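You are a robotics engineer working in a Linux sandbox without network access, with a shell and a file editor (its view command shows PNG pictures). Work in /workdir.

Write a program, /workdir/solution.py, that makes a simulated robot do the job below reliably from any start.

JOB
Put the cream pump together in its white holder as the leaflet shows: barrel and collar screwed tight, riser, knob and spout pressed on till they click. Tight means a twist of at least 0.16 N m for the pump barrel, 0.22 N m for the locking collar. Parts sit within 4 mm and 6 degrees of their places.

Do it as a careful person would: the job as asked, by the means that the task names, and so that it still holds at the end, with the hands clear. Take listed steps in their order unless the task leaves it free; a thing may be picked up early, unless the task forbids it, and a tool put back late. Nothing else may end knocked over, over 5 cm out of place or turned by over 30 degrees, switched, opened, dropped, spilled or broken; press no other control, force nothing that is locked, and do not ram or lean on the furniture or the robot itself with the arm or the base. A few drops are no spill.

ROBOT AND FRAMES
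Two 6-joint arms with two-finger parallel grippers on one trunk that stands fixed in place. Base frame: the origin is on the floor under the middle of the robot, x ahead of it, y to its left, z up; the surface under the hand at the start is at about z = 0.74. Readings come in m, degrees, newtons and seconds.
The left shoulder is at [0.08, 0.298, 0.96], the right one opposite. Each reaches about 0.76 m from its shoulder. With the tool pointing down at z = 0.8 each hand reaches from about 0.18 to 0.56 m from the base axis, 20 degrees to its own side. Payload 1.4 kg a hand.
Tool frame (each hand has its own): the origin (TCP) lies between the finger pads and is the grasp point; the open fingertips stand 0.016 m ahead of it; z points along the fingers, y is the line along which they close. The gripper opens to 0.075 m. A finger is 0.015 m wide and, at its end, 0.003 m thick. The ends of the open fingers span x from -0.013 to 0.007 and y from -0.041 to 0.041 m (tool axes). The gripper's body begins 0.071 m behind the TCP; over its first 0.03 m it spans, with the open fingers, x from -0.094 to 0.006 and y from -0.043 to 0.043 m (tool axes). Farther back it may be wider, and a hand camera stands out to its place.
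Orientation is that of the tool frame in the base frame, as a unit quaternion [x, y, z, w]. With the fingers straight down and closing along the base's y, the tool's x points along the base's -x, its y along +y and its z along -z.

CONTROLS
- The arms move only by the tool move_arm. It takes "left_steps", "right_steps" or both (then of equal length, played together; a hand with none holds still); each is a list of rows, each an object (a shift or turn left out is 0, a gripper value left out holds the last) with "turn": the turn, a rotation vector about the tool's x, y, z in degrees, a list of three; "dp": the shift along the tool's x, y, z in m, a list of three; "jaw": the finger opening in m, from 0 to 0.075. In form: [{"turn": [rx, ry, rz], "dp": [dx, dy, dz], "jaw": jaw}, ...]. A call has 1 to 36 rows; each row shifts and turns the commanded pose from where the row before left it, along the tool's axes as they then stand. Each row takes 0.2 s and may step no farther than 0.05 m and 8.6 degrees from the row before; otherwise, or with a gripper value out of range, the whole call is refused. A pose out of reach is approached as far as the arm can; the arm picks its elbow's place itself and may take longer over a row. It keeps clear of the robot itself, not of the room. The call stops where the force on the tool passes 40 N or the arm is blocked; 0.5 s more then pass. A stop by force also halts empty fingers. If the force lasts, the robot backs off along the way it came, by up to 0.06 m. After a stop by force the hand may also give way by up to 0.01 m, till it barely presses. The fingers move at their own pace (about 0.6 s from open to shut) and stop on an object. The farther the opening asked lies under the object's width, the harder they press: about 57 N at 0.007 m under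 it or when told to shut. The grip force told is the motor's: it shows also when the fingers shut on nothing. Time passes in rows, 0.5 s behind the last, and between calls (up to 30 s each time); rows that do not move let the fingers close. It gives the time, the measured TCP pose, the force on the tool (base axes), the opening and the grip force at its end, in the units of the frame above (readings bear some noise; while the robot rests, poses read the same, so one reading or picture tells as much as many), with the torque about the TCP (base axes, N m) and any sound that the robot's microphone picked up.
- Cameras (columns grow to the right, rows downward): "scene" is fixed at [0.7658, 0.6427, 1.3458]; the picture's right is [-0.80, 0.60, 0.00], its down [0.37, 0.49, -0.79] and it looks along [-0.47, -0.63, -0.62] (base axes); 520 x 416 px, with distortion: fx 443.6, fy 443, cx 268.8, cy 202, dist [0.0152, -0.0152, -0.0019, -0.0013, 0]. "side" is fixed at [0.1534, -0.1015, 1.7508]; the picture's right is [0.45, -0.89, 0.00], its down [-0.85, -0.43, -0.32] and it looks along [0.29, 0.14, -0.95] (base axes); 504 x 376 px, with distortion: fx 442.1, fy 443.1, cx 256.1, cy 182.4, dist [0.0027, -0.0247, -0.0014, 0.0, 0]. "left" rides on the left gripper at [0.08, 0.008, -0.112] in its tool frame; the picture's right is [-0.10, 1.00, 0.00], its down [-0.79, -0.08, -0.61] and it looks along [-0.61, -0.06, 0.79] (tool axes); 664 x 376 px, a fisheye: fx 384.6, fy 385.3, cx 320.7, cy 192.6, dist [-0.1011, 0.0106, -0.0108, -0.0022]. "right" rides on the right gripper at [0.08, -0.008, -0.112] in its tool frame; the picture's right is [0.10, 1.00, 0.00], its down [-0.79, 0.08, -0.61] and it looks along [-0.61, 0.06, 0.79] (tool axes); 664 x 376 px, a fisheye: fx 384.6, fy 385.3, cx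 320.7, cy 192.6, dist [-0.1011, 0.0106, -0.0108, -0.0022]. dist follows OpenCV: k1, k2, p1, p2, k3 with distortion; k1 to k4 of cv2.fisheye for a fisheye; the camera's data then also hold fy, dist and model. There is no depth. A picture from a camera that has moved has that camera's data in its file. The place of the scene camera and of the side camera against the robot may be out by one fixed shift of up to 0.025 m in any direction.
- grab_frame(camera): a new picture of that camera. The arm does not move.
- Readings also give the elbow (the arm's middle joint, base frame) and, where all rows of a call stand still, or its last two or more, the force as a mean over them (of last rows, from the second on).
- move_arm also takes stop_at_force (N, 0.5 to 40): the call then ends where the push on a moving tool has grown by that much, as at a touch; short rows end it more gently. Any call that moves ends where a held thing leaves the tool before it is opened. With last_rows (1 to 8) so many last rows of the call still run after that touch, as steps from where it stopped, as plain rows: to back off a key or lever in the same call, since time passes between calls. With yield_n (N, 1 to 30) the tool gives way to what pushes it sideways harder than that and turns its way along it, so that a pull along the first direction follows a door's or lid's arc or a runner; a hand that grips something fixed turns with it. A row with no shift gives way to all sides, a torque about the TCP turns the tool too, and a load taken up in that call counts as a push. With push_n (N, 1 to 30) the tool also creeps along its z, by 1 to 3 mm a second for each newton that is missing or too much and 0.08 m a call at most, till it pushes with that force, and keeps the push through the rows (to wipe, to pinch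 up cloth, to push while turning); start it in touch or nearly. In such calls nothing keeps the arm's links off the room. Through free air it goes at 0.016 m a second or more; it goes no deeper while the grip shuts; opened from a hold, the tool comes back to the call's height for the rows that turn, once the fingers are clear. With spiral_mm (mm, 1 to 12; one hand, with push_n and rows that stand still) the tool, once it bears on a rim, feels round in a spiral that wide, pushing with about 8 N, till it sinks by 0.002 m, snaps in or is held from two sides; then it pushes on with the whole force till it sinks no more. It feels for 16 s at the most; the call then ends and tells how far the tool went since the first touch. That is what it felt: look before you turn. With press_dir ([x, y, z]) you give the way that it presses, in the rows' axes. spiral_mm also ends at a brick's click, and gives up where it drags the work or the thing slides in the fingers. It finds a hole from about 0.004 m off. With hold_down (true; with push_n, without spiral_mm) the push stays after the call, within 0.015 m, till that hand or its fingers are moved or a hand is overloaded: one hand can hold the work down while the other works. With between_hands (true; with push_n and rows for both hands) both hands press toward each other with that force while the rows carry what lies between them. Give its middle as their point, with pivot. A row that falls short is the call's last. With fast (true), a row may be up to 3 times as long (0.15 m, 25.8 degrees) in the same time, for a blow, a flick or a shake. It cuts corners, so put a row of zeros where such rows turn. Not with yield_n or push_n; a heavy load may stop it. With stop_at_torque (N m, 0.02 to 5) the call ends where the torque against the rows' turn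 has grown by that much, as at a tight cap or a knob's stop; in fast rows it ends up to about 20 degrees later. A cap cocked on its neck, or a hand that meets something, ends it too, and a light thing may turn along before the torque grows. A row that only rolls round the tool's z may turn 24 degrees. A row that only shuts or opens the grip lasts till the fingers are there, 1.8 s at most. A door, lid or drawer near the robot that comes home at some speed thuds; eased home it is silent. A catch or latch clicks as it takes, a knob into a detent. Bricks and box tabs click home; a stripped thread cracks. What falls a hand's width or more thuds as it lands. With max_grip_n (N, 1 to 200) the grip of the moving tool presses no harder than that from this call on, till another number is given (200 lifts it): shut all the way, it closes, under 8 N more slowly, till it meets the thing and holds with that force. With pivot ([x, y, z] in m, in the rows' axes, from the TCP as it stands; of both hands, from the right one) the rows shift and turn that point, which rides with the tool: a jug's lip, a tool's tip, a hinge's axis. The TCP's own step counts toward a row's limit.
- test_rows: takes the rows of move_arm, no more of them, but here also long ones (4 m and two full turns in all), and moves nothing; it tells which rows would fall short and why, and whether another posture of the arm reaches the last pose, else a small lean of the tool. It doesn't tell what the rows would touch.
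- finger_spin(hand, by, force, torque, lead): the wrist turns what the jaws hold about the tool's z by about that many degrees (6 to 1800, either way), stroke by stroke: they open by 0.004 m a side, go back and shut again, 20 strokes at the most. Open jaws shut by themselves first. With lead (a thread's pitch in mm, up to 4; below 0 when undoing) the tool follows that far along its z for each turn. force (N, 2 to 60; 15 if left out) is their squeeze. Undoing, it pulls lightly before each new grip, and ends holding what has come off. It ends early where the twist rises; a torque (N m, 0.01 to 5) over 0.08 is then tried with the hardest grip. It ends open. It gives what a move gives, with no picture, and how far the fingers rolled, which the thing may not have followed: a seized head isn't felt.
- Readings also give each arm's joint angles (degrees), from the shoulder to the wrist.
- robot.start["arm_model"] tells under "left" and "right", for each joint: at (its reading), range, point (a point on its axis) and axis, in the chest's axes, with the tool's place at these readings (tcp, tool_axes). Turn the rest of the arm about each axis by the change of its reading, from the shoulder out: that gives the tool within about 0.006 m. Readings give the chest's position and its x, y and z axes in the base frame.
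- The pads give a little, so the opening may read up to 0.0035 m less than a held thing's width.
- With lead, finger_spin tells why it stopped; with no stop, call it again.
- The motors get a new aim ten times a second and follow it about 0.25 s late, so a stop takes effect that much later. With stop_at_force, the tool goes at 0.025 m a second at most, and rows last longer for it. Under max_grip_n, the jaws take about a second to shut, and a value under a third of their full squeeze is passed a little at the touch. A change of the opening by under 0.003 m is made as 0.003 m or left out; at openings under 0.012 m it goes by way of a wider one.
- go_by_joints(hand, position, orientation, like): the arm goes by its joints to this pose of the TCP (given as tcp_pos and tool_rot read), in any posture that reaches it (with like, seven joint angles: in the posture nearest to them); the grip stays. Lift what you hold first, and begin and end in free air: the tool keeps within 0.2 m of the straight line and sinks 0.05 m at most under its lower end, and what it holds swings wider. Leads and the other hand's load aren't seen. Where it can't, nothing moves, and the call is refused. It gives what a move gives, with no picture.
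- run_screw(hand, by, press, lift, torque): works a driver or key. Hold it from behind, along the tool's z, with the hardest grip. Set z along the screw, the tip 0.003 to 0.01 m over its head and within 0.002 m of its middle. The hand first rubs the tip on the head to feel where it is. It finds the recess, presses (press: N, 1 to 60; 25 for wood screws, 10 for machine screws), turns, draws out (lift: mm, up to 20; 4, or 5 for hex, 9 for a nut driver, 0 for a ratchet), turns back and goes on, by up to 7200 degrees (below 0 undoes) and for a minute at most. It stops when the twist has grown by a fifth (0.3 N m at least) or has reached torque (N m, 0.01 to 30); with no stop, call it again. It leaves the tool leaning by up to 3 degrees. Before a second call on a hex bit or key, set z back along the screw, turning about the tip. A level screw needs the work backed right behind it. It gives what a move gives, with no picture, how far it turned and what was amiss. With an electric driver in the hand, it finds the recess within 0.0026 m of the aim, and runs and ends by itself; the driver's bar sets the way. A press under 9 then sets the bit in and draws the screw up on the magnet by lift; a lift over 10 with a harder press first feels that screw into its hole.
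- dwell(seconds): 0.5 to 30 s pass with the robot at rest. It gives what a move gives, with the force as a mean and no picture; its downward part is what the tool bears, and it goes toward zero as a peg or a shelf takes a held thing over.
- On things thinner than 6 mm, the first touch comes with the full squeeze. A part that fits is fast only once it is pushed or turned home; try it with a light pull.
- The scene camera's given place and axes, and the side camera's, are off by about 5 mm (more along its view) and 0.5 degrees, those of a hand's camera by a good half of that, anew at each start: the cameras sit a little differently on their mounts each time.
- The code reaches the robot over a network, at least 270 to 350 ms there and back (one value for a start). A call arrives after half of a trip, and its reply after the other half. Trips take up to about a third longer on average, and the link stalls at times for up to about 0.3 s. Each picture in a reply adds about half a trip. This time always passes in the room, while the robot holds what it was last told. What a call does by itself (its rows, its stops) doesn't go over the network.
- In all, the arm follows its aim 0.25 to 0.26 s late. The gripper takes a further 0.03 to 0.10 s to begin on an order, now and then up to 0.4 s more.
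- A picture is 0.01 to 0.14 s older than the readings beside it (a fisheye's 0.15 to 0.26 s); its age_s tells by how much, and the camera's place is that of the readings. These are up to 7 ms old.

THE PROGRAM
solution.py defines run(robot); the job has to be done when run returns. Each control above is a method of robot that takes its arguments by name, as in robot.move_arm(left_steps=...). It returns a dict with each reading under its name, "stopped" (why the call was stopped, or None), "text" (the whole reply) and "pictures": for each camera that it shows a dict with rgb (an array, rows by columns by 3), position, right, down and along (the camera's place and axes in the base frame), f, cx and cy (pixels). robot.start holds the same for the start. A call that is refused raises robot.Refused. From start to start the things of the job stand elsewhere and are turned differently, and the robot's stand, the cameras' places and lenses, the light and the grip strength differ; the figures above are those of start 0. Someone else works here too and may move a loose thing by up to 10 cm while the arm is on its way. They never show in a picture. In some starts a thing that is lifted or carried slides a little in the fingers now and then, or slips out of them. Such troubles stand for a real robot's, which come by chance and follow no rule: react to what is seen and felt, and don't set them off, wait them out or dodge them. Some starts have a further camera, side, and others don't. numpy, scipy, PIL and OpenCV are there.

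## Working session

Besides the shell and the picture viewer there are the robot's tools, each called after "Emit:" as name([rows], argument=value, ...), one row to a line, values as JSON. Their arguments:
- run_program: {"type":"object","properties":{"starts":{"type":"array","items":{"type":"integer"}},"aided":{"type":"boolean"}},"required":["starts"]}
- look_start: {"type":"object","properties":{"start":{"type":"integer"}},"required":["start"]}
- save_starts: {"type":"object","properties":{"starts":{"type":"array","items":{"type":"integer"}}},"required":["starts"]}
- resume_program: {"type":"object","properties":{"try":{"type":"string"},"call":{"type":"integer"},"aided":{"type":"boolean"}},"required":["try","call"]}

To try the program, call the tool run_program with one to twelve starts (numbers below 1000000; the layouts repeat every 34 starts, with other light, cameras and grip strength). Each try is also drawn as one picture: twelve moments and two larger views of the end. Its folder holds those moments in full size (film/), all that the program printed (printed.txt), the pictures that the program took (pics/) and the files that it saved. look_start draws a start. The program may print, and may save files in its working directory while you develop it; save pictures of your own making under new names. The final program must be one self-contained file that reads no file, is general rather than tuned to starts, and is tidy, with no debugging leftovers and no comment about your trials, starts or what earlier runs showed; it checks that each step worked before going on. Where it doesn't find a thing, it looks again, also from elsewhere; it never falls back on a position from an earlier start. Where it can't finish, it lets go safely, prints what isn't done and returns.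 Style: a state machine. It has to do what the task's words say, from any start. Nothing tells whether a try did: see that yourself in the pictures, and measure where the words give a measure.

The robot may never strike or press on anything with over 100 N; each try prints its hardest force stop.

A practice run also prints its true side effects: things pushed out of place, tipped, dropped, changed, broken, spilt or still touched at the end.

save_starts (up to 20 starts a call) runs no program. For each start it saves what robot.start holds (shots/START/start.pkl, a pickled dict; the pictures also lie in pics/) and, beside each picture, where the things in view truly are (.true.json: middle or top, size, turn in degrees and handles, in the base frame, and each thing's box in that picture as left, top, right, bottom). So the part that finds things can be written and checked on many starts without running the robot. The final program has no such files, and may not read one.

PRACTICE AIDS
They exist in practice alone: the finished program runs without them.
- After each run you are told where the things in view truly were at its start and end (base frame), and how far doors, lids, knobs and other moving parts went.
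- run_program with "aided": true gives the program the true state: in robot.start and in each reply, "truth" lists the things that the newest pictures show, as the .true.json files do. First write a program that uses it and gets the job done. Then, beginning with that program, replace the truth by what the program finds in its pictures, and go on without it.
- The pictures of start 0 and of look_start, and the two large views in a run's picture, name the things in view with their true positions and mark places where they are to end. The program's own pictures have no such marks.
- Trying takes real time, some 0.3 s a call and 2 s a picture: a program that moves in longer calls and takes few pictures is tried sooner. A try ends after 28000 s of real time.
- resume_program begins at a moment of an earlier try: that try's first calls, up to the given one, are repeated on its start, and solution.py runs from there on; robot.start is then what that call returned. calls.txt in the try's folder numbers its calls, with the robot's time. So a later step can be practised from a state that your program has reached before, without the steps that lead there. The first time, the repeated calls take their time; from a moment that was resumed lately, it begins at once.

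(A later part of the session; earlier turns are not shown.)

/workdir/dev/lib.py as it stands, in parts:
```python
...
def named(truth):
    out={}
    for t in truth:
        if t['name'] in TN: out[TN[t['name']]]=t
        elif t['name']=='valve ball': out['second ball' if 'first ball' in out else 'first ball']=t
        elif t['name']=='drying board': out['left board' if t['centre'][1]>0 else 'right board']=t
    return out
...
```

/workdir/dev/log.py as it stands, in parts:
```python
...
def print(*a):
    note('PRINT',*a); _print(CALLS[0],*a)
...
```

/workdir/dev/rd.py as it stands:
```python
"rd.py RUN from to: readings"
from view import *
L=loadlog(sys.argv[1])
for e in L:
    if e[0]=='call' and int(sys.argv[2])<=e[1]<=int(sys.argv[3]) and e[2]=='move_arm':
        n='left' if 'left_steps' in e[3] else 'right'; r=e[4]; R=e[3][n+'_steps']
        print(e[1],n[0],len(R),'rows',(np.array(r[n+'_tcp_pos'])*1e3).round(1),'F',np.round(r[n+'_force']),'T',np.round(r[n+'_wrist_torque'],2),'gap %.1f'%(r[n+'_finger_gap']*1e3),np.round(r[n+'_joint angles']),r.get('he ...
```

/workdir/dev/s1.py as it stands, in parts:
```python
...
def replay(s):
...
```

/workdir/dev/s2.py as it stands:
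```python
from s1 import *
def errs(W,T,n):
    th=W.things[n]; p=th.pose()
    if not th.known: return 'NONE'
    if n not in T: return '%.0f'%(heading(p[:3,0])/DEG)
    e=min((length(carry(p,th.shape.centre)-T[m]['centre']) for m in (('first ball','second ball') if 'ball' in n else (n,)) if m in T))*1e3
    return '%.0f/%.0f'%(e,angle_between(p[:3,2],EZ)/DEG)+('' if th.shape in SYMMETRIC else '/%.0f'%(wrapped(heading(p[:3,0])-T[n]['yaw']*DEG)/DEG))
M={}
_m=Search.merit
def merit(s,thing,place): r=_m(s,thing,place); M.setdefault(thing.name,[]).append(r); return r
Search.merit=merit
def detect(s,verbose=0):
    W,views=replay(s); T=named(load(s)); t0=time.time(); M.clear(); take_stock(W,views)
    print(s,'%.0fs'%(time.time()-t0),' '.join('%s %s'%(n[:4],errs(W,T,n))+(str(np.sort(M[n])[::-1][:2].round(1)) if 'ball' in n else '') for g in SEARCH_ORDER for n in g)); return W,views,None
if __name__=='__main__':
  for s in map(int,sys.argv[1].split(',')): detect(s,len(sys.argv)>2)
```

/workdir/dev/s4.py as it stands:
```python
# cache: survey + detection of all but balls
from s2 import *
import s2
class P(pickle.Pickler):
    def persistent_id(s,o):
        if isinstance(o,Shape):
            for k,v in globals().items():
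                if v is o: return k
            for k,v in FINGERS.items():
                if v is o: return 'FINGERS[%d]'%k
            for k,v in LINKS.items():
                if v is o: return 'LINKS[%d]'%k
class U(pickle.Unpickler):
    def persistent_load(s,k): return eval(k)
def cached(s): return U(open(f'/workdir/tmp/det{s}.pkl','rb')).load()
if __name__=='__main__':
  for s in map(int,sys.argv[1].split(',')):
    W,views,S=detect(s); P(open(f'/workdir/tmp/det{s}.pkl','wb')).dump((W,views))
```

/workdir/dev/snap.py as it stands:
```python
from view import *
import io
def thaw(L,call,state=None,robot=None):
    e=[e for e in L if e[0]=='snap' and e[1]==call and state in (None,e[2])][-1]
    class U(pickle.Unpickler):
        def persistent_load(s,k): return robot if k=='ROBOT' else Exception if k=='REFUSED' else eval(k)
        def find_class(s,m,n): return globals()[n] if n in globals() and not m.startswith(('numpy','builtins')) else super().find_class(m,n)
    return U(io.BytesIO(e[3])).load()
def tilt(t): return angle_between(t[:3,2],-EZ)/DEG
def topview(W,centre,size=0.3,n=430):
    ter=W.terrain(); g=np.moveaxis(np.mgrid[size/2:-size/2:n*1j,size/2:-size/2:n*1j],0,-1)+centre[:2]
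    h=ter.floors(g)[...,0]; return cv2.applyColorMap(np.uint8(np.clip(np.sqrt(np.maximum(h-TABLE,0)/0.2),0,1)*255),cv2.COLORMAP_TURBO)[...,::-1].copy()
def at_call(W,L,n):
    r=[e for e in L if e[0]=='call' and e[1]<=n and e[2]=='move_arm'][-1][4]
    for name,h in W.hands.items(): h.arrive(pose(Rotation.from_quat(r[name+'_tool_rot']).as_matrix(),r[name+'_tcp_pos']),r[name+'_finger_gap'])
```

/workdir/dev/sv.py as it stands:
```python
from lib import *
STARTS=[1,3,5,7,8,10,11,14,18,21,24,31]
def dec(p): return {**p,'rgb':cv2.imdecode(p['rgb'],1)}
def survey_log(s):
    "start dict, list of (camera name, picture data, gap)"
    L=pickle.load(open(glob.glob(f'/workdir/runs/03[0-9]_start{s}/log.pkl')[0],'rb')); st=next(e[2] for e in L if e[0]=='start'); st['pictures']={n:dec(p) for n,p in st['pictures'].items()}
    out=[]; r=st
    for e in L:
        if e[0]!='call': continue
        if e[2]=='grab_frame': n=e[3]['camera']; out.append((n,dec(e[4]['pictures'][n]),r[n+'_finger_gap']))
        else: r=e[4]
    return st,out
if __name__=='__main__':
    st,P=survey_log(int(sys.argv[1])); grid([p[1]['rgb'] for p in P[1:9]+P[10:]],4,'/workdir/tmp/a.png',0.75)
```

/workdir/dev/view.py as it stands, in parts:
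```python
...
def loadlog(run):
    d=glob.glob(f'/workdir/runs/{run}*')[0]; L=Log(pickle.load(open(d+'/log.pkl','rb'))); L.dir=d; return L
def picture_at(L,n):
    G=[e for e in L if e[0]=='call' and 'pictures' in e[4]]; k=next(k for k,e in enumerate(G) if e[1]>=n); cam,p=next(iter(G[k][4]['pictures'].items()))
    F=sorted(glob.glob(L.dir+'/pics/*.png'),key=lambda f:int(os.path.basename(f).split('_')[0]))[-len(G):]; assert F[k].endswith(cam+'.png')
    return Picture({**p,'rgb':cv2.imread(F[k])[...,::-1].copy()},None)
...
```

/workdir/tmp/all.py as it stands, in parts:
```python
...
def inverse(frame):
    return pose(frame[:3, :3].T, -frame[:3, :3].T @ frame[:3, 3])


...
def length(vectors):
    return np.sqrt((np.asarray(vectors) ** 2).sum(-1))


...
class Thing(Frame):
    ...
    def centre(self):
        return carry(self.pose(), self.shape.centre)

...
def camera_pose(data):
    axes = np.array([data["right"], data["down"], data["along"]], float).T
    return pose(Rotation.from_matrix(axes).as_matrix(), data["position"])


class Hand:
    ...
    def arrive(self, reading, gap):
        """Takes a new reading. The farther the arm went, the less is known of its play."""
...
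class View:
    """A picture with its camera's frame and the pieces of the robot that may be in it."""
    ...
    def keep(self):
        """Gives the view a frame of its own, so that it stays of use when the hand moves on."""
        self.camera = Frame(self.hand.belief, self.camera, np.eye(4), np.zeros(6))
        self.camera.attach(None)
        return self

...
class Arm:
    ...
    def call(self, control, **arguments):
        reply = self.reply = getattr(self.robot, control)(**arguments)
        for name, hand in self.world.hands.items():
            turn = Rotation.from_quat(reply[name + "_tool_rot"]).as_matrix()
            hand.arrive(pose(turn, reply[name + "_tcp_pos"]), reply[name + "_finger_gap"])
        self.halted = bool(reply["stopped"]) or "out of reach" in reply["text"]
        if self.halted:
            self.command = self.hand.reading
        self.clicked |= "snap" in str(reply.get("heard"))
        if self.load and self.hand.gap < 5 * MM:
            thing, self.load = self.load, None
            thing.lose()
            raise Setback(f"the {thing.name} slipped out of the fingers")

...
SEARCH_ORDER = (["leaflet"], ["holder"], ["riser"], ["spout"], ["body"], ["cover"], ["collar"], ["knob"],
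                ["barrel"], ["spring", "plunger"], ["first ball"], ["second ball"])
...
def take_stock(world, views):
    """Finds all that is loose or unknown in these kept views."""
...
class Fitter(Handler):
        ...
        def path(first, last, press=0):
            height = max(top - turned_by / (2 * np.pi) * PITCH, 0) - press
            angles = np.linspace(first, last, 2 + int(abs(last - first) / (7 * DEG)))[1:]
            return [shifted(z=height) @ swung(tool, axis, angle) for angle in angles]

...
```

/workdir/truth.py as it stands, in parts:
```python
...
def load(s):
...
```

```bash
cd /workdir/dev && python rd.py 033_start47 97 129 | cut -c1-150; echo; awk '$1>=186 && $1<=315' ../runs/033_start41/notes.txt | grep -v '^[0-9]*      [a-z]* \[' | grep -v 'board\|stops so far' | cut -c1-150; echo; awk '$1>=661 && $1<=865' ../runs/033_start44/notes.txt | grep -v 'look' | cut -c1-150
```

```text
98 r 20 rows [386.3 -37.  829.4] F [0. 1. 3.] T [0.01 0.06 0.06] gap 75.0 [ 36.  18.   0. 133. -13.  97.  58.]  
101 l 1 rows [539.4 -82.3 801.5] F [-6.  4. -0.] T [-0.16 -0.07  0.  ] gap 31.3 [ 32.  80.   0.  20.  53.  55. -48.]  
102 l 1 rows [539.7 -82.6 802. ] F [-4.  3.  0.] T [-0.09  0.05  0.  ] gap 31.3 [ 32.  80.   0.  20.  53.  55. -49.]  
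103 l 1 rows [537.9 -82.3 800.2] F [ 6. -4. -2.] T [-0.11  0.06  0.01] gap 31.3 [ 32.  79.   0.  22.  52.  55. -49.]  
106 l 1 rows [533.4 -77.  799.4] F [ 0. -1. -4.] T [-0.07  0.11  0.01] gap 31.3 [ 32.  76.   0.  30.  49.  56. -49.]  
107 l 1 rows [538.7 -79.  807.8] F [-8.  4. -1.] T [-0.16  0.01  0.  ] gap 31.3 [ 32.  77.   0.  26.  51.  56. -49.]  
108 l 1 rows [537.1 -78.8 804.9] F [ 2. -2. -0.] T [-0.06  0.1   0.01] gap 31.3 [ 32.  76.   0.  27.  50.  56. -49.]  
111 l 1 rows [536.3 -79.  799.3] F [11. -6. -4.] T [0.04 0.06 0.01] gap 31.3 [ 32.  76.   0.  29.  48.  56. -49.]  
112 l 1 rows [537.3 -80.5 801.3] F [-2.  1. -3.] T [-0.06 -0.04  0.01] gap 31.3 [ 32.  76.   0.  28.  49.  56. -49.]  
113 l 1 rows [537.5 -80.8 803.7] F [ 8. -5. -2.] T [-0.02  0.    0.04] gap 31.3 [ 32.  76.   0.  28.  49.  56. -49.]  
116 l 1 rows [535.3 -80.3 803.2] F [ 3. -2. -0.] T [-0.01  0.   -0.01] gap 31.3 [ 32.  76.   0.  28.  50.  55. -49.]  
117 l 1 rows [535.3 -80.3 803.1] F [ 2. -2. -2.] T [-0.01 -0.02  0.01] gap 31.3 [ 32.  76.   0.  28.  50.  55. -49.]  
118 l 1 rows [533.6 -80.4 799. ] F [ 1. -0. -3.] T [ 0.   -0.02 -0.04] gap 31.3 [ 32.  75.   0.  30.  48.  55. -48.]  
119 l 3 rows [535.7 -81.9 797.5] F [ 5. -3.  2.] T [ 0.18  0.08 -0.03] gap 31.3 [ 32.  76.   0.  30.  47.  55. -48.]  
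120 l 6 rows [538.7 -81.4 796.6] F [ 7. -4. -2.] T [ 0.    0.03 -0.04] gap 31.3 [ 32.  76.   0.  29.  47.  55. -48.]  
121 l 6 rows [539.5 -83.6 798.6] F [-9.  8.  0.] T [-0.1  -0.06 -0.04] gap 31.3 [ 32.  79.   0.  24.  50.  55. -48.]  
122 l 6 rows [537.7 -82.5 797.4] F [ 9. -6. -2.] T [-0.03  0.1  -0.02] gap 31.3 [ 32.  75.   0.  32.  45.  55. -48.]  
123 l 6 rows [536.5 -86.9 799.7] F [-6.  3.  0.] T [-0.14 -0.07 -0.05] gap 31.3 [ 33.  78.   0.  26.  49.  55. -48.]  
124 l 6 rows [542.5 -83.4 800.1] F [ 5. -3.  0.] T [0.15 0.15 0.05] gap 31.3 [ 32.  80.   0.  21.  51.  55. -48.]  
125 l 6 rows [538.3 -81.4 796. ] F [ 9. -6. -2.] T [-0.15  0.01  0.01] gap 31.3 [ 32.  75.   0.  33.  44.  55. -49.]  
126 l 6 rows [534.6 -85.9 798. ] F [-10.   6.  -1.] T [-0.11 -0.06 -0.07] gap 31.3 [ 33.  76.   0.  30.  46.  55. -48.]  
127 l 6 rows [540.5 -86.6 799.4] F [-4.  4.  1.] T [-0.05 -0.02 -0.02] gap 31.3 [ 32.  80.   0.  20.  51.  55. -48.]  
128 l 2 rows [540.9 -89.1 799.6] F [-0. -0. -3.] T [-0.03 -0.06 -0.02] gap 31.3 [ 33.  83.   0.  16.  53.  55. -48.]  
129 l 2 rows [539.6 -87.2 814.2] F [ 2. -1. -4.] T [0.   0.   0.02] gap 31.3 [ 32.  81.   0.  16.  55.  55. -48.]  

188   < watch left True
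189     look l body 0.68/79 first ball 0.46/13 [  0.    0.   -0.  -28.9  -0.   14. ]
189   < measure True [ 0.   0.   0.   0.1 -0.   0. ] strain [-0.  -0.4  0.6] F [-1.  1.  2.] gap 74.9
189 == advance first ball t=510 cpu=126
189 PRINT The first ball is in place.
189 == plan second ball t=510 cpu=126
189   plan second ball [413. 109. 753.] t0 y-0 | right cost 2.9 at [0. 0. 7.] tilt 10>10 seat
189 == fetch second ball t=510 cpu=127
193     look r second ball 0.00/0 second ball [413. 109. 753.] t0 y0
193     NOT SEEN
194   < watch right True
195     look r second ball 0.41/12 second ball [413. 109. 753.] t0 y0
195     NOT SEEN
195 PRINT Setback: the second ball is not where it was.
195 == recover second ball t=533 cpu=129
195 == survey second ball t=533 cpu=129
233      first ball [489. -70. 770.] t0 y-90
233      second ball [414. 108. 755.] t0 y0
233 == plan second ball t=634 cpu=149
233   plan second ball [414. 108. 755.] t0 y0 | right cost 2.5 at [0. 0. 7.] tilt 10>10 seat
233 == fetch second ball t=634 cpu=150
236     look r second ball 0.34/11 second ball [414. 108. 755.] t0 y0
236     NOT SEEN
237   < watch right True
238     look r second ball 0.20/13 second ball [414. 108. 755.] t0 y0
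238     NOT SEEN
238 PRINT Setback: the second ball is not where it was.
238 == recover second ball t=669 cpu=152
238 == survey second ball t=669 cpu=152
276      first ball [489. -70. 770.] t0 y-90
276      second ball UNKNOWN
314      first ball [489. -71. 770.] t0 y-90
314      second ball UNKNOWN
314 == plan second ball t=884 cpu=185
314 PRINT Setback: the second ball is not to be seen.
314 == recover second ball t=884 cpu=185
314 == survey second ball t=884 cpu=185

661   < measure True [-0.6 -1.3 -0.  -0.4  0.1  1.1] strain [-0.3  0.  -0.4] F [-0. -0.  1.] gap 74.5
661 == advance collar t=1087 cpu=119
661 PRINT The collar is in place.
661 == plan knob t=1087 cpu=119
661   plan knob [ 235. -320.  754.] t11 y-94 | right cost 2.6 at [ 0.  0. 18.] tilt 31>40 seat
661 == fetch knob t=1087 cpu=119
668   < grip strain [-1.1 -0.3 -0.9] F [ 3. -0.  0.] gap 34.3 off [-0.   0.  -0.2  0.5  0.8  0.9]
670 == insert knob t=1100 cpu=120
673   < watch left True
690   < align None [-0.2  0.1 -0.  -0.3 -0.2 13.5] strain [ 0.   0.1 -0. ] F [-2.  0. -1.] gap 34.3
690   < offer None [-0.2  0.1 -0.  -0.3 -0.2 13.5] strain [ 0.   0.1 -0. ] F [-2.  0. -1.] gap 34.3
692   > peck [-1.2  0.5 -0.  -1.3 -0.   8.1] strain [0.7 0.5 5.4] F [ 0. -0.  3.] gap 34.3
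711   < align None [-0.1 -0.1 -0.  -0.3  0.  15. ] strain [0.1 0.1 0.2] F [-1. -0. -2.] gap 34.3
735   < peck False [-0.5 -0.  -0.   1.9  1.1  7.5] strain [-4.5  2.2  5.1] F [-0.  1.  2.] gap 33.9
735   < lower False [-0.5 -0.  -0.   1.9  1.1  7.5] strain [-4.5  2.2  5.1] F [-0.  1.  2.] gap 33.9
739   < watch left True
757   < align None [ 0.3  0.  -0.  -0.3  0.1 13. ] strain [ 0.1  0.1 -0.2] F [ 1. -1.  0.] gap 33.9
757   < offer None [ 0.3  0.  -0.  -0.3  0.1 13. ] strain [ 0.1  0.1 -0.2] F [ 1. -1.  0.] gap 33.9
759   > peck [-1.   0.3  0.   0.1 -1.5  9.1] strain [-1.3  0.6  5.8] F [0. 1. 3.] gap 33.9
773   < align None [ 0.3  0.2 -0.  -0.1 -0.3 14.3] strain [-0.1  0.1 -0.2] F [-0.  1.  0.] gap 33.9
797   < peck False [-0.8  0.4  0.  -1.1  2.7  8.1] strain [-2.3 -2.6  4.3] F [-6. -2.  4.] gap 33.9
797   < lower False [-0.8  0.4  0.  -1.1  2.7  8.1] strain [-2.3 -2.6  4.3] F [-6. -2.  4.] gap 33.9
801   < watch left True
815   < align None [-0.2 -0.2 -0.   0.1  0.2 13.2] strain [ 0.1 -0.1 -0.1] F [-6. -2.  0.] gap 33.9
815   < offer None [-0.2 -0.2 -0.   0.1  0.2 13.2] strain [ 0.1 -0.1 -0.1] F [-6. -2.  0.] gap 33.9
817   > peck [-1.4  0.5  0.  -1.2 -1.2  8.6] strain [-0.3  1.4  5.5] F [ 1. -0.  4.] gap 33.9
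830   < align None [ 0.1 -0.1 -0.   0.  -0.3 13.5] strain [-0.1  0.1  0.3] F [-5. -1.  0.] gap 33.9
834   < peck True [-0.6 -0.1 -0.   2.4  0.5  5.7] strain [-1.9 -0.1  2.6] F [-1.  1.  3.] gap 33.9
836   < lower True [-0.5 -0.  -0.   1.5  0.7 -0.1] strain [-1.6  0.5  1.5] F [-2. -1.  2.] gap 33.9
836 == fasten knob t=1323 cpu=131
854   > move_arm None heard: snap
854   < press None [-0.2 -0.5 -0.   0.3 -0.5 -6.8] strain [-7.6 15.6 41.7] F [-2. -3. 20.] gap 33.9
854 == check knob t=1342 cpu=131
860   < watch right True
862   < watch right True
864   < watch right True
865   < measure True [ 0.  -0.9 -0.   0.3 -0.1 -0. ] strain [ 1.2 -0.5 -1.2] F [2. 1. 1.] gap 74.9
865 == advance knob t=1373 cpu=134
865 PRINT The knob is in place.
865 == plan spout t=1373 cpu=134
865   plan spout [ 396. -313.  778.] t1 y-86 | right cost 1.1 at [ 0.  0. 17.] tilt 19>20 seat
865 == fetch spout t=1373 cpu=134
```

```bash
cd /workdir/dev && python view.py 033_start35 61,62,71,72,89,92,94,96 holder 0.2 && awk '$1>=38 && $1<=60' ../runs/033_start35/notes.txt | grep  'holder\|body' | cut -c1-150
```

```text
44      holder [490.  -0. 750.] t0 y-90
44      body [316. 190. 765.] t7 y-165
44 == plan body t=107 cpu=64
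44   plan body [316. 190. 765.] t7 y-165 | left cost 2.1 at [35.  0. 33.] tilt 13>20 seat
44 == fetch body t=107 cpu=66
46     look l body 0.64/90 body [316. 190. 765.] t6 y-165
48     look l body 0.61/87 body [316. 190. 765.] t6 y-165
50     look l body 0.60/85 body [316. 190. 765.] t6 y-165
53     look l body 0.60/72 [-173.2   23.1  -30.9  -43.2    9.3   27.4]
53 == insert body t=147 cpu=67
55     look l body 0.47/70 [-172.7   23.2  -33.5  -44.3    9.5   27. ]
57     look l holder 0.42/135 body 0.46/70 [-0.3  2.5  0.2 -6.1 -1.1 27.1]
58     look r holder 0.59/116 body 0.53/68 [-1.5  1.4 -0.2 -4.8 -0.4 27.8]
```

View /workdir/tmp/a.png

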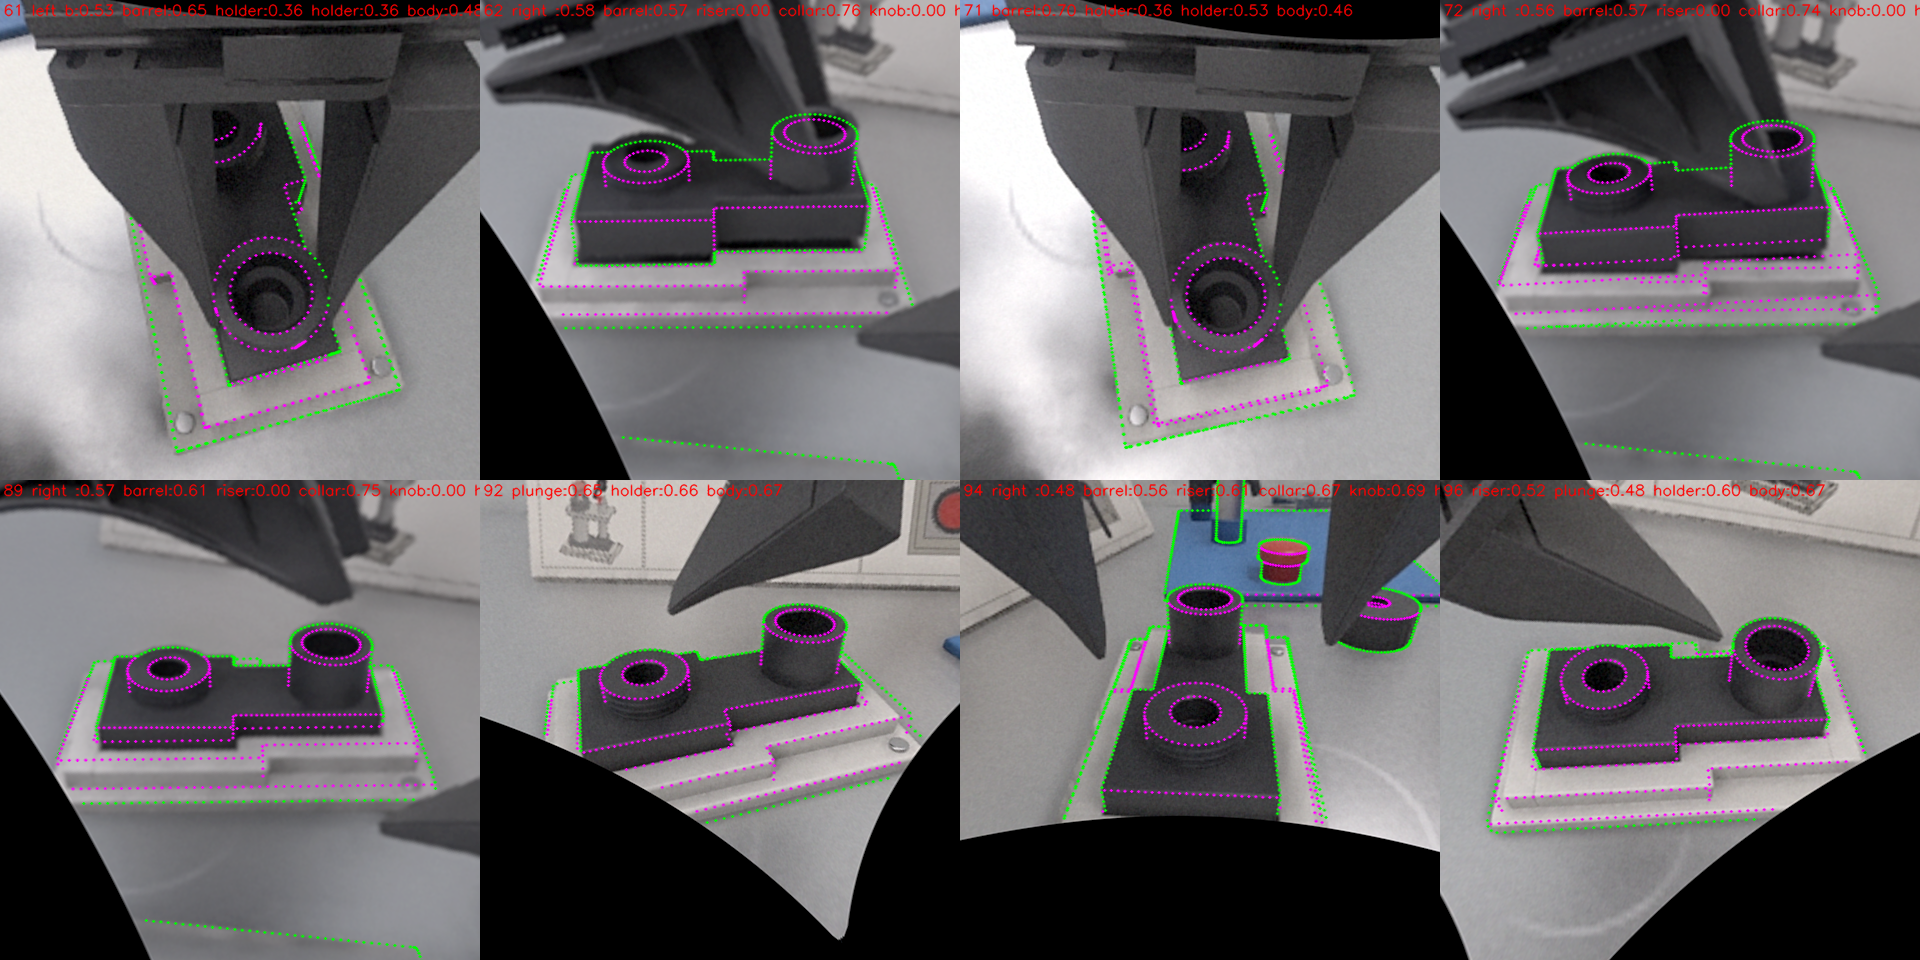

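```bash
cd /workdir/dev && cat > sv2.py <<'E'
from view import *
R=[]
for d in sorted(glob.glob('/workdir/runs/033_start*')):
    L=pickle.load(open(d+'/log.pkl','rb')); prev=None
    for e in L:
        if e[0]!='call' or e[2]!='move_arm': continue
        r=e[4]
        for n in ('left','right'):
            rows=e[3].get(n+'_steps')
            if rows and prev and len(rows)==1 and 'jaw' not in rows[0] and length(rows[0]['turn'])<2 and 0.0005<length(rows[0]['dp'])<0.006:
                T=Rotation.from_quat(prev[n+'_tool_rot']).as_matrix(); dr=np.subtract(r[n+'_tcp_pos'],prev[n+'_tcp_pos']); err=dr-T@rows[0]['dp']
                R.append((r[n+'_joint angles'][3],r[n+'_joint angles'][1],length(err[:2])*1e3,abs(err[2])*1e3))
        prev=r
R=np.array(R)
for a,b in zip((0,25,32,40,50,60,75,90,110),(25,32,40,50,60,75,90,110,180)):
    m=(R[:,0]>=a)&(R[:,0]<b); print(a,b,m.sum(),np.median(R[m,2:],0).round(2) if m.any() else '')
E
python sv2.py; python view.py 033_start41 167,169,171,189,195p,236p,238p,193p 'second ball' 0.04 && echo ok; awk '$1>=162 && $1<=186' ../runs/033_start41/notes.txt | grep look | cut -c1-120
```

```text
0 25 1 [1.47 1.79]
25 32 7 [1.23 1.83]
32 40 6 [1.77 1.72]
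40 50 51 [0.83 1.09]
50 60 109 [0.67 1.06]
60 75 299 [0.8  0.97]
75 90 363 [0.72 0.81]
90 110 162 [0.6  0.63]
110 180 66 [0.71 0.73]
ok
162     look r holder 0.54/144 body 0.61/105 [-0.4 -0.7 -0.1  1.4 -0.1  2.1]
165     look l first ball 0.57/9 first ball [395. 190. 755.] t0 y0
167     look l first ball 0.54/14 first ball [394. 190. 755.] t0 y0
169     look l first ball 0.57/15 first ball [395. 190. 755.] t0 y0
173     look l first ball 0.44/9 [  58.1 -140.1  -15.5    3.8   -0.    19.4]
175     look l first ball 0.65/9 [  58.1 -140.1  -15.5    3.6   -0.1   19.6]
176     look l body 0.54/85 first ball 0.64/9 [  1.8   0.    1.1 -31.2   6.6  49.8]
180     look l body 0.45/70 first ball 0.40/9 [  0.1   0.3   1.  -29.4   1.1  34.5]
```

View /workdir/tmp/a.png

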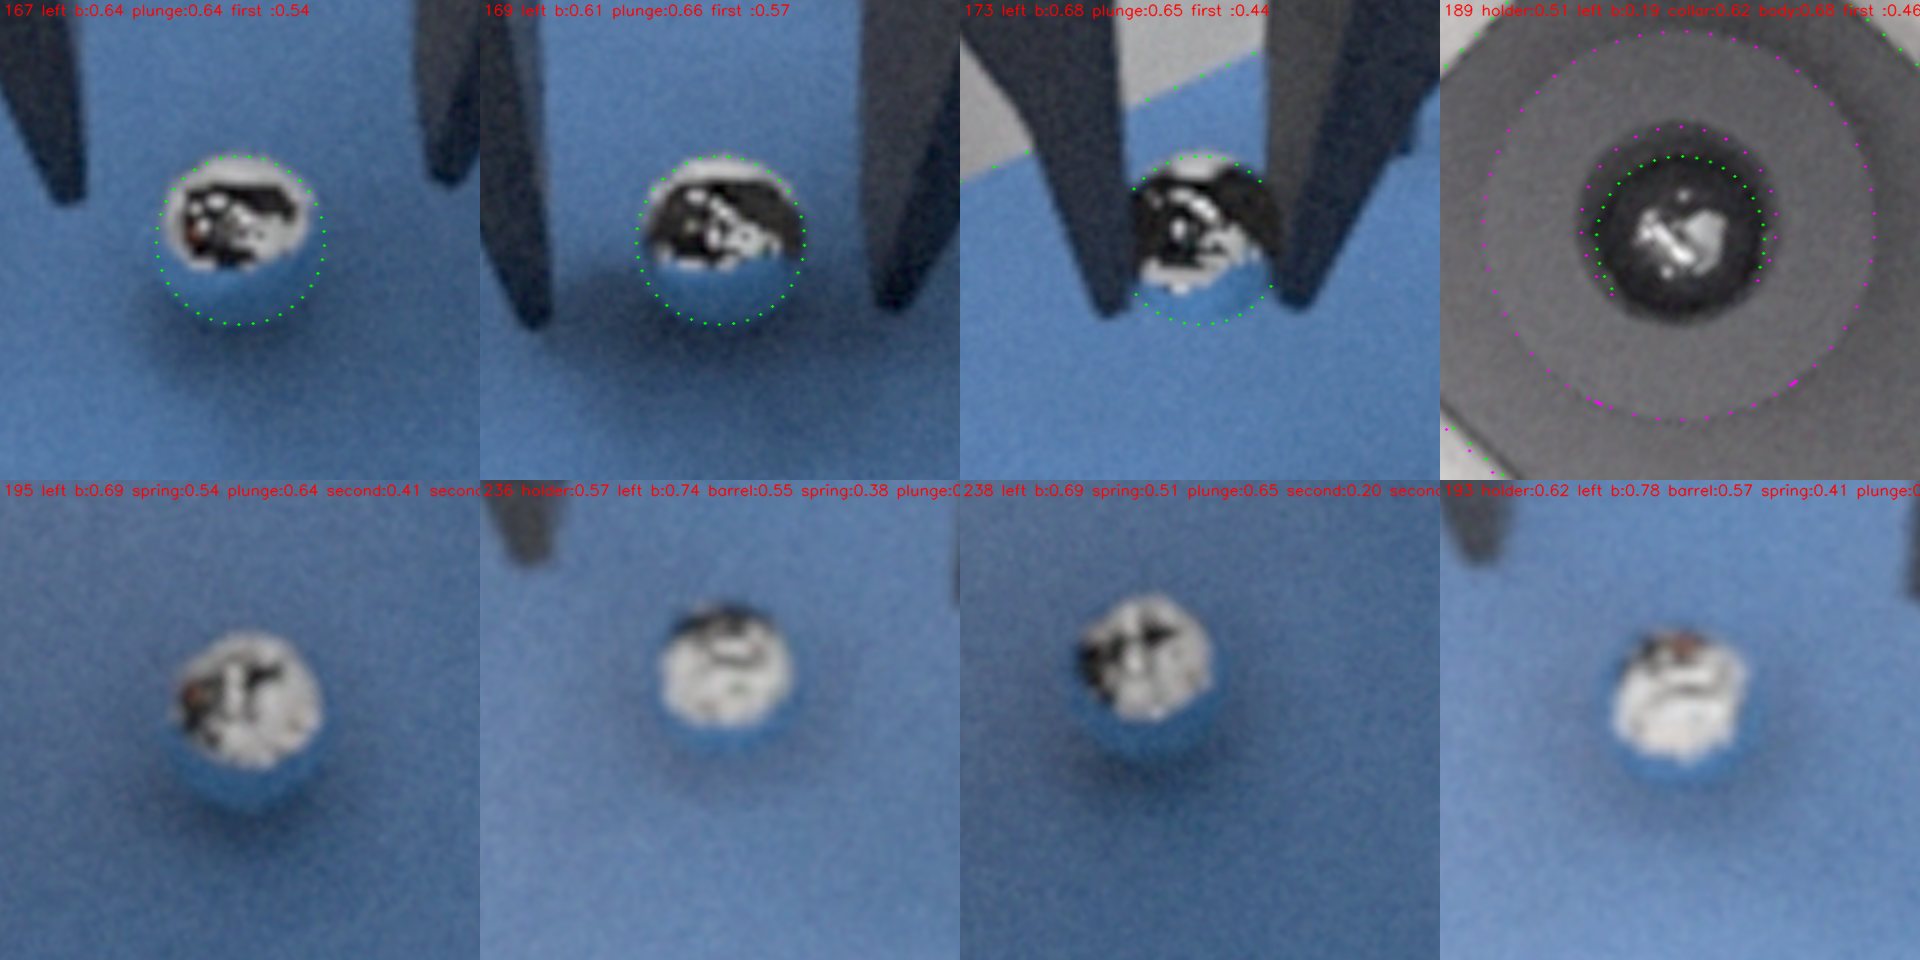

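```bash
cd /workdir/dev && cat s1.py | head -30; sed -n '/^class Picture/,$p' ../src/20_camera.py; grep -n "chrome" ../src/*.py | cut -c1-140
```

```text
from sv import *
def replay(s):
    st,P=survey_log(s); W=World(st); views=[]
    for n,h in W.hands.items(): W.match_fingers(h,Picture(st['pictures'][n],h.gap))
    for i,(n,d,gap) in enumerate(P):
        h=W.hands[n]
        if i==9: l=W.hands['left']; l.arrive(l.nominal.forward(np.array([10,-12,108,66,0,0])*DEG),gap)
        h.arrive(camera_pose(d)@inverse(h.mount),gap); p=Picture(d,gap)
        if i%9==0: W.match_fingers(h,p)
        else: views.append(View(W,h,p).keep())
    return W,views
def boards(W,views,T=None):
    B=find_boards(views)
    for n,b in zip(('left board','right board'),B):
        th=W.things[n]; th.reset(None,b); th.doubt((0.02,0.02,5),(15,15,0.05)); th.known=True
    out=[]
    amount=lambda v:sum(len(seen_outline(v.picture,BOARD,seen(v.camera,t),v.robot)) for t in W.known())
    for v in sorted(views,key=amount,reverse=True):
        ts=[t for t in W.known() if v.shows(t)]
        if ts: out+=['%s%.2f'%(v.hand.name[0],max(W.match([(v,t) for t in ts],v.wobble()),key=lambda f:f.expected).share)]
    return B,out
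if __name__=='__main__':
  for s in map(int,sys.argv[1].split(',')) if len(sys.argv)>1 else STARTS:
    t0=time.time(); W,views=replay(s); T=named(load(s)); t1=time.time(); B,out=boards(W,views)
    print(s,'%.1f %.1f'%(t1-t0,time.time()-t1),' '.join(out))
    for n,b in zip(('left board','right board'),B):
        if n in T: e=lambda p:np.r_[(p[:2,3]-T[n]['centre'][:2])*1e3,wrapped(heading(p[:3,0])-T[n]['yaw']*DEG)/DEG].round(1); print('   ',e(b),e(W.things[n].pose()),end='')
    print()
class Picture(Lens):
    """A fisheye picture with the opening of the fingers in it."""

    def __init__(self, data, gap):
        super().__init__(data)
        self.rgb, self.gap = np.asarray(data["rgb"]), gap

    @property
    @lru_cache(maxsize=4)
    def slopes(self):
        """The colour gradients along the columns and rows, and the size of their grain."""
        smooth = cv2.GaussianBlur(self.rgb.astype(np.float32), (0, 0), 0.8)
        slopes = [cv2.Scharr(smooth, -1, dx, 1 - dx, scale=1 / 32) for dx in (1, 0)]
        unclipped = (smooth.max(2) < 245) & (smooth.max(2) > 50)
        return *slopes, float(np.median(abs(slopes[0][unclipped])))


def sample(image, pixels):
    if not len(pixels):
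        return np.zeros(pixels.shape[:-1] + image.shape[2:], image.dtype)
    flat = pixels.reshape(len(pixels), -1, 2).astype(np.float32)
    values = cv2.remap(image, flat, None, cv2.INTER_LINEAR, borderMode=cv2.BORDER_REPLICATE)
    return values.reshape(pixels.shape[:-1] + image.shape[2:])


# The change of colour on leaving a shape of that tone.
LEAVING = {"dark": (0.33, 0.33, 0.33), "blue": (0.7, 0, -0.7), "red": (-0.3, 0.55, 0.4)}


class Trace:
    """An outline laid over a picture, with the likeliest edges across each of its points."""
    CHOICES = 4

    def __init__(self, picture, shape, outline, relative):
        self.picture, self.shape, self.outline = picture, shape, outline
        points = carry(relative, outline.points)
        self.pixels = picture.project(points)
        self.scale = picture.focal[0] / length(carry(relative, shape.centre))
        moves = np.stack([picture.project(points + 1e-4 * axis) - self.pixels
                          for axis in relative[:3, :3].T], 1) / 1e-4
        self.stride = np.einsum("nkp,nk->np", moves, outline.ways) * shape.step
        across = unit(self.stride[:, ::-1] * (1, -1))
        outward = np.einsum("nkp,nk,np->n", moves, outline.normals, across)
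        self.across = across * np.where(outward < 0, -1, 1)[:, None]
        rate = np.einsum("nkp,np->nk", moves, self.across)
        self.jacobian = np.c_[np.cross(outline.points, rate), rate]
        self.weights = np.minimum(length(self.stride) / 8, 1)
        if shape.tone in LEAVING:
            self.weights *= np.where(outline.outer, 1, 0.4)
        elif shape.tone == "coil":
            self.weights *= outline.outer

    def slopes(self, offsets, strides):
        """The colour gradients across and along each point, at offsets across and strides along."""
        pixels = (self.pixels[:, None, None] + self.across[:, None, None] * offsets[:, None]
                  + self.stride[:, None, None] * np.array(strides)[:, None, None])
        gx, gy = (sample(image, pixels) for image in self.picture.slopes[:2])
        nx, ny = self.across.T[..., None, None, None]
        return gx * nx + gy * ny, gy * nx - gx * ny

    def contrast(self, offsets):
        """The strength of an edge of the expected kind at these offsets across each point."""
        normal, sideways = (slope.mean(1) for slope in self.slopes(offsets, (-0.4, 0, 0.4)))
        strength = length(normal) / 3 ** 0.5
        if self.shape.tone == "coil":
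            return self.coil_contrast(offsets, strength)
        if self.shape.tone in LEAVING:
            strength = np.where(self.outline.outer[:, None], normal @ LEAVING[self.shape.tone], strength)
        return strength - 0.7 * length(sideways) / 3 ** 0.5

    def coil_contrast(self, offsets, strength):
        """A spring ends where its turns do: it is busy within and calm without."""
        turns = abs(self.slopes(offsets, np.linspace(-1.7, 1.7, 9))[1].mean(-1)).mean(1)
        sides = -14 * np.gradient(np.sqrt(turns + self.picture.slopes[2]), offsets, axis=1)
        beyond = np.max([abs(self.slopes(offsets + gap, (0,))[0].mean((1, 3)))
                         for gap in 3 + np.arange(5) * MM * self.scale], 0)
        ends = (strength - beyond) * self.outline.outer[:, None]
        return np.where(abs(self.outline.ways[:, 2:]) > 0.5, sides, ends)

    def search(self, reach):
        offsets = np.arange(-reach - 1.5, reach + 1.6, 0.5)
        contrast = np.maximum(self.contrast(offsets), 0)
        before, here, after = contrast[:, :-2], contrast[:, 1:-1], contrast[:, 2:]
        peaks = np.where((here > before) & (here >= after), here, 0)
        places = offsets[1:-1] + 0.25 * (before - after) / np.minimum(before - 2 * here + after, -1e-6)
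        faint = 0.8 + 2 * self.picture.slopes[2]
        merit = peaks ** 2 / (peaks ** 2 + faint ** 2) * (0.6 + 0.4 * peaks / (peaks + 4 * faint))
        best = np.argsort(-merit, 1)[:, :self.CHOICES]
        self.merits = np.take_along_axis(merit, best, 1)
        self.offsets = np.where(self.merits > 0, np.take_along_axis(places, best, 1), 0)

    def affinity(self, twists, blur):
        misses = self.offsets - (twists @ self.jacobian.T)[..., None]
        return self.merits * np.exp(-0.5 * (misses / blur) ** 2)

    def pull(self, twists, blur):
        """The normal equations that draw each of these twists toward the edges near it."""
        share = self.affinity(twists, blur) ** 2
        share *= self.weights[:, None] / (share.sum(-1, keepdims=True) + 0.05) / blur ** 2
        return ((self.jacobian.T * share.sum(-1)[:, None]) @ self.jacobian,
                (share * self.offsets).sum(-1) @ self.jacobian)

    def support(self, twists, blur=1.2):
        """The weight of the points that lie on an edge."""
        return self.affinity(twists, blur).max(-1) @ self.weights


../src/15_models.py:10:BALL = Shape("chrome", [Sphere(14, 7)], step=1.2)
```

```bash
cd /workdir/dev && cat > surv.py <<'E'
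"surv.py cache RUN.. : replay first surveys -> tmp/sv/*.pkl (world + kept views, before take_stock) ; replay(L,call)"
from snap import *
from s4 import P,U
def replay_log(L,call=4):
    job=thaw(L,call,'survey'); W=job.world; views=[]
    end=next(e[1] for e in L if e[0]=='note' and e[1]>call and e[2].startswith('     holder'))
    for e in L:
        if e[0]=='call' and call<e[1]<=end:
            if e[2]=='move_arm': at_call(W,[e],e[1])
            else:
                h=W.hands[e[3]['camera']]; h.arrive(camera_pose(e[4]['pictures'][h.name])@inverse(h.mount),h.gap); p=picture_at(L,e[1]); p.gap=h.gap; views.append(View(W,h,p).keep())
    return W,views
def stock(name): return U(open(f'/workdir/tmp/sv/{name}.pkl','rb')).load()
NAMES=lambda:[os.path.basename(f)[:-4] for f in sorted(glob.glob('/workdir/tmp/sv/*.pkl'))]
def truth_in(W,s):
    "true centres mapped into the belief's frame"
    T=named(load(s%34)); ns=[n for n in T if 'ball' not in n and 'board' not in n and W.things[n].known and length(W.things[n].centre()[:2]-T[n]['centre'][:2])<0.02]
    A=np.array([[*T[n]['centre'][:2],1] for n in ns]); B=np.array([W.things[n].centre()[:2] for n in ns])
    c=A[:,:2].mean(0); R=np.linalg.lstsq(np.vstack([np.c_[A[:,:2]-c,A[:,2]],np.diag([.15,.15,0])]),np.vstack([B-A[:,:2],np.zeros((3,2))]),rcond=None)[0]
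    return {n:np.r_[t['centre'][:2]+np.r_[t['centre'][:2]-c,1]@R,t['centre'][2]] for n,t in T.items()}
if __name__=='__main__':
    import s1
    os.makedirs('/workdir/tmp/sv',exist_ok=True); SEARCH_ORDER=SEARCH_ORDER[:-2]; import lib; lib.SEARCH_ORDER=SEARCH_ORDER
    for d in [d for a in sys.argv[1:] for d in sorted(glob.glob(f'/workdir/runs/{a}'))]:
        name=os.path.basename(d); s=int(name.split('start')[1])
        W,views=s1.replay(s) if name.startswith('030') else replay_log(loadlog(name+'/../'+name))
        take_stock(W,views); P(open(f'/workdir/tmp/sv/{name}.pkl','wb')).dump((W,views)); print(name,len(views),flush=True)
E
sed -i "s#glob.glob(f'/workdir/runs/03\[0-9\]_start{s}/log.pkl')#glob.glob(f'/workdir/runs/030_start{s}/log.pkl')#" sv.py
sed -i "s#d=glob.glob(f'/workdir/runs/{run}\*')\[0\]#d=sorted(glob.glob(f'/workdir/runs/{run}*'))[0]#" view.py
(python surv.py '030_*' '031_*' > ../tmp/c1.txt 2>&1 &) ; (python surv.py '032_*' '033_*' > ../tmp/c2.txt 2>&1 &) ; sleep 100; cat ../tmp/c1.txt ../tmp/c2.txt
```

```text
030_start1 16
030_start10 16
032_start34 16
032_start35 16
```

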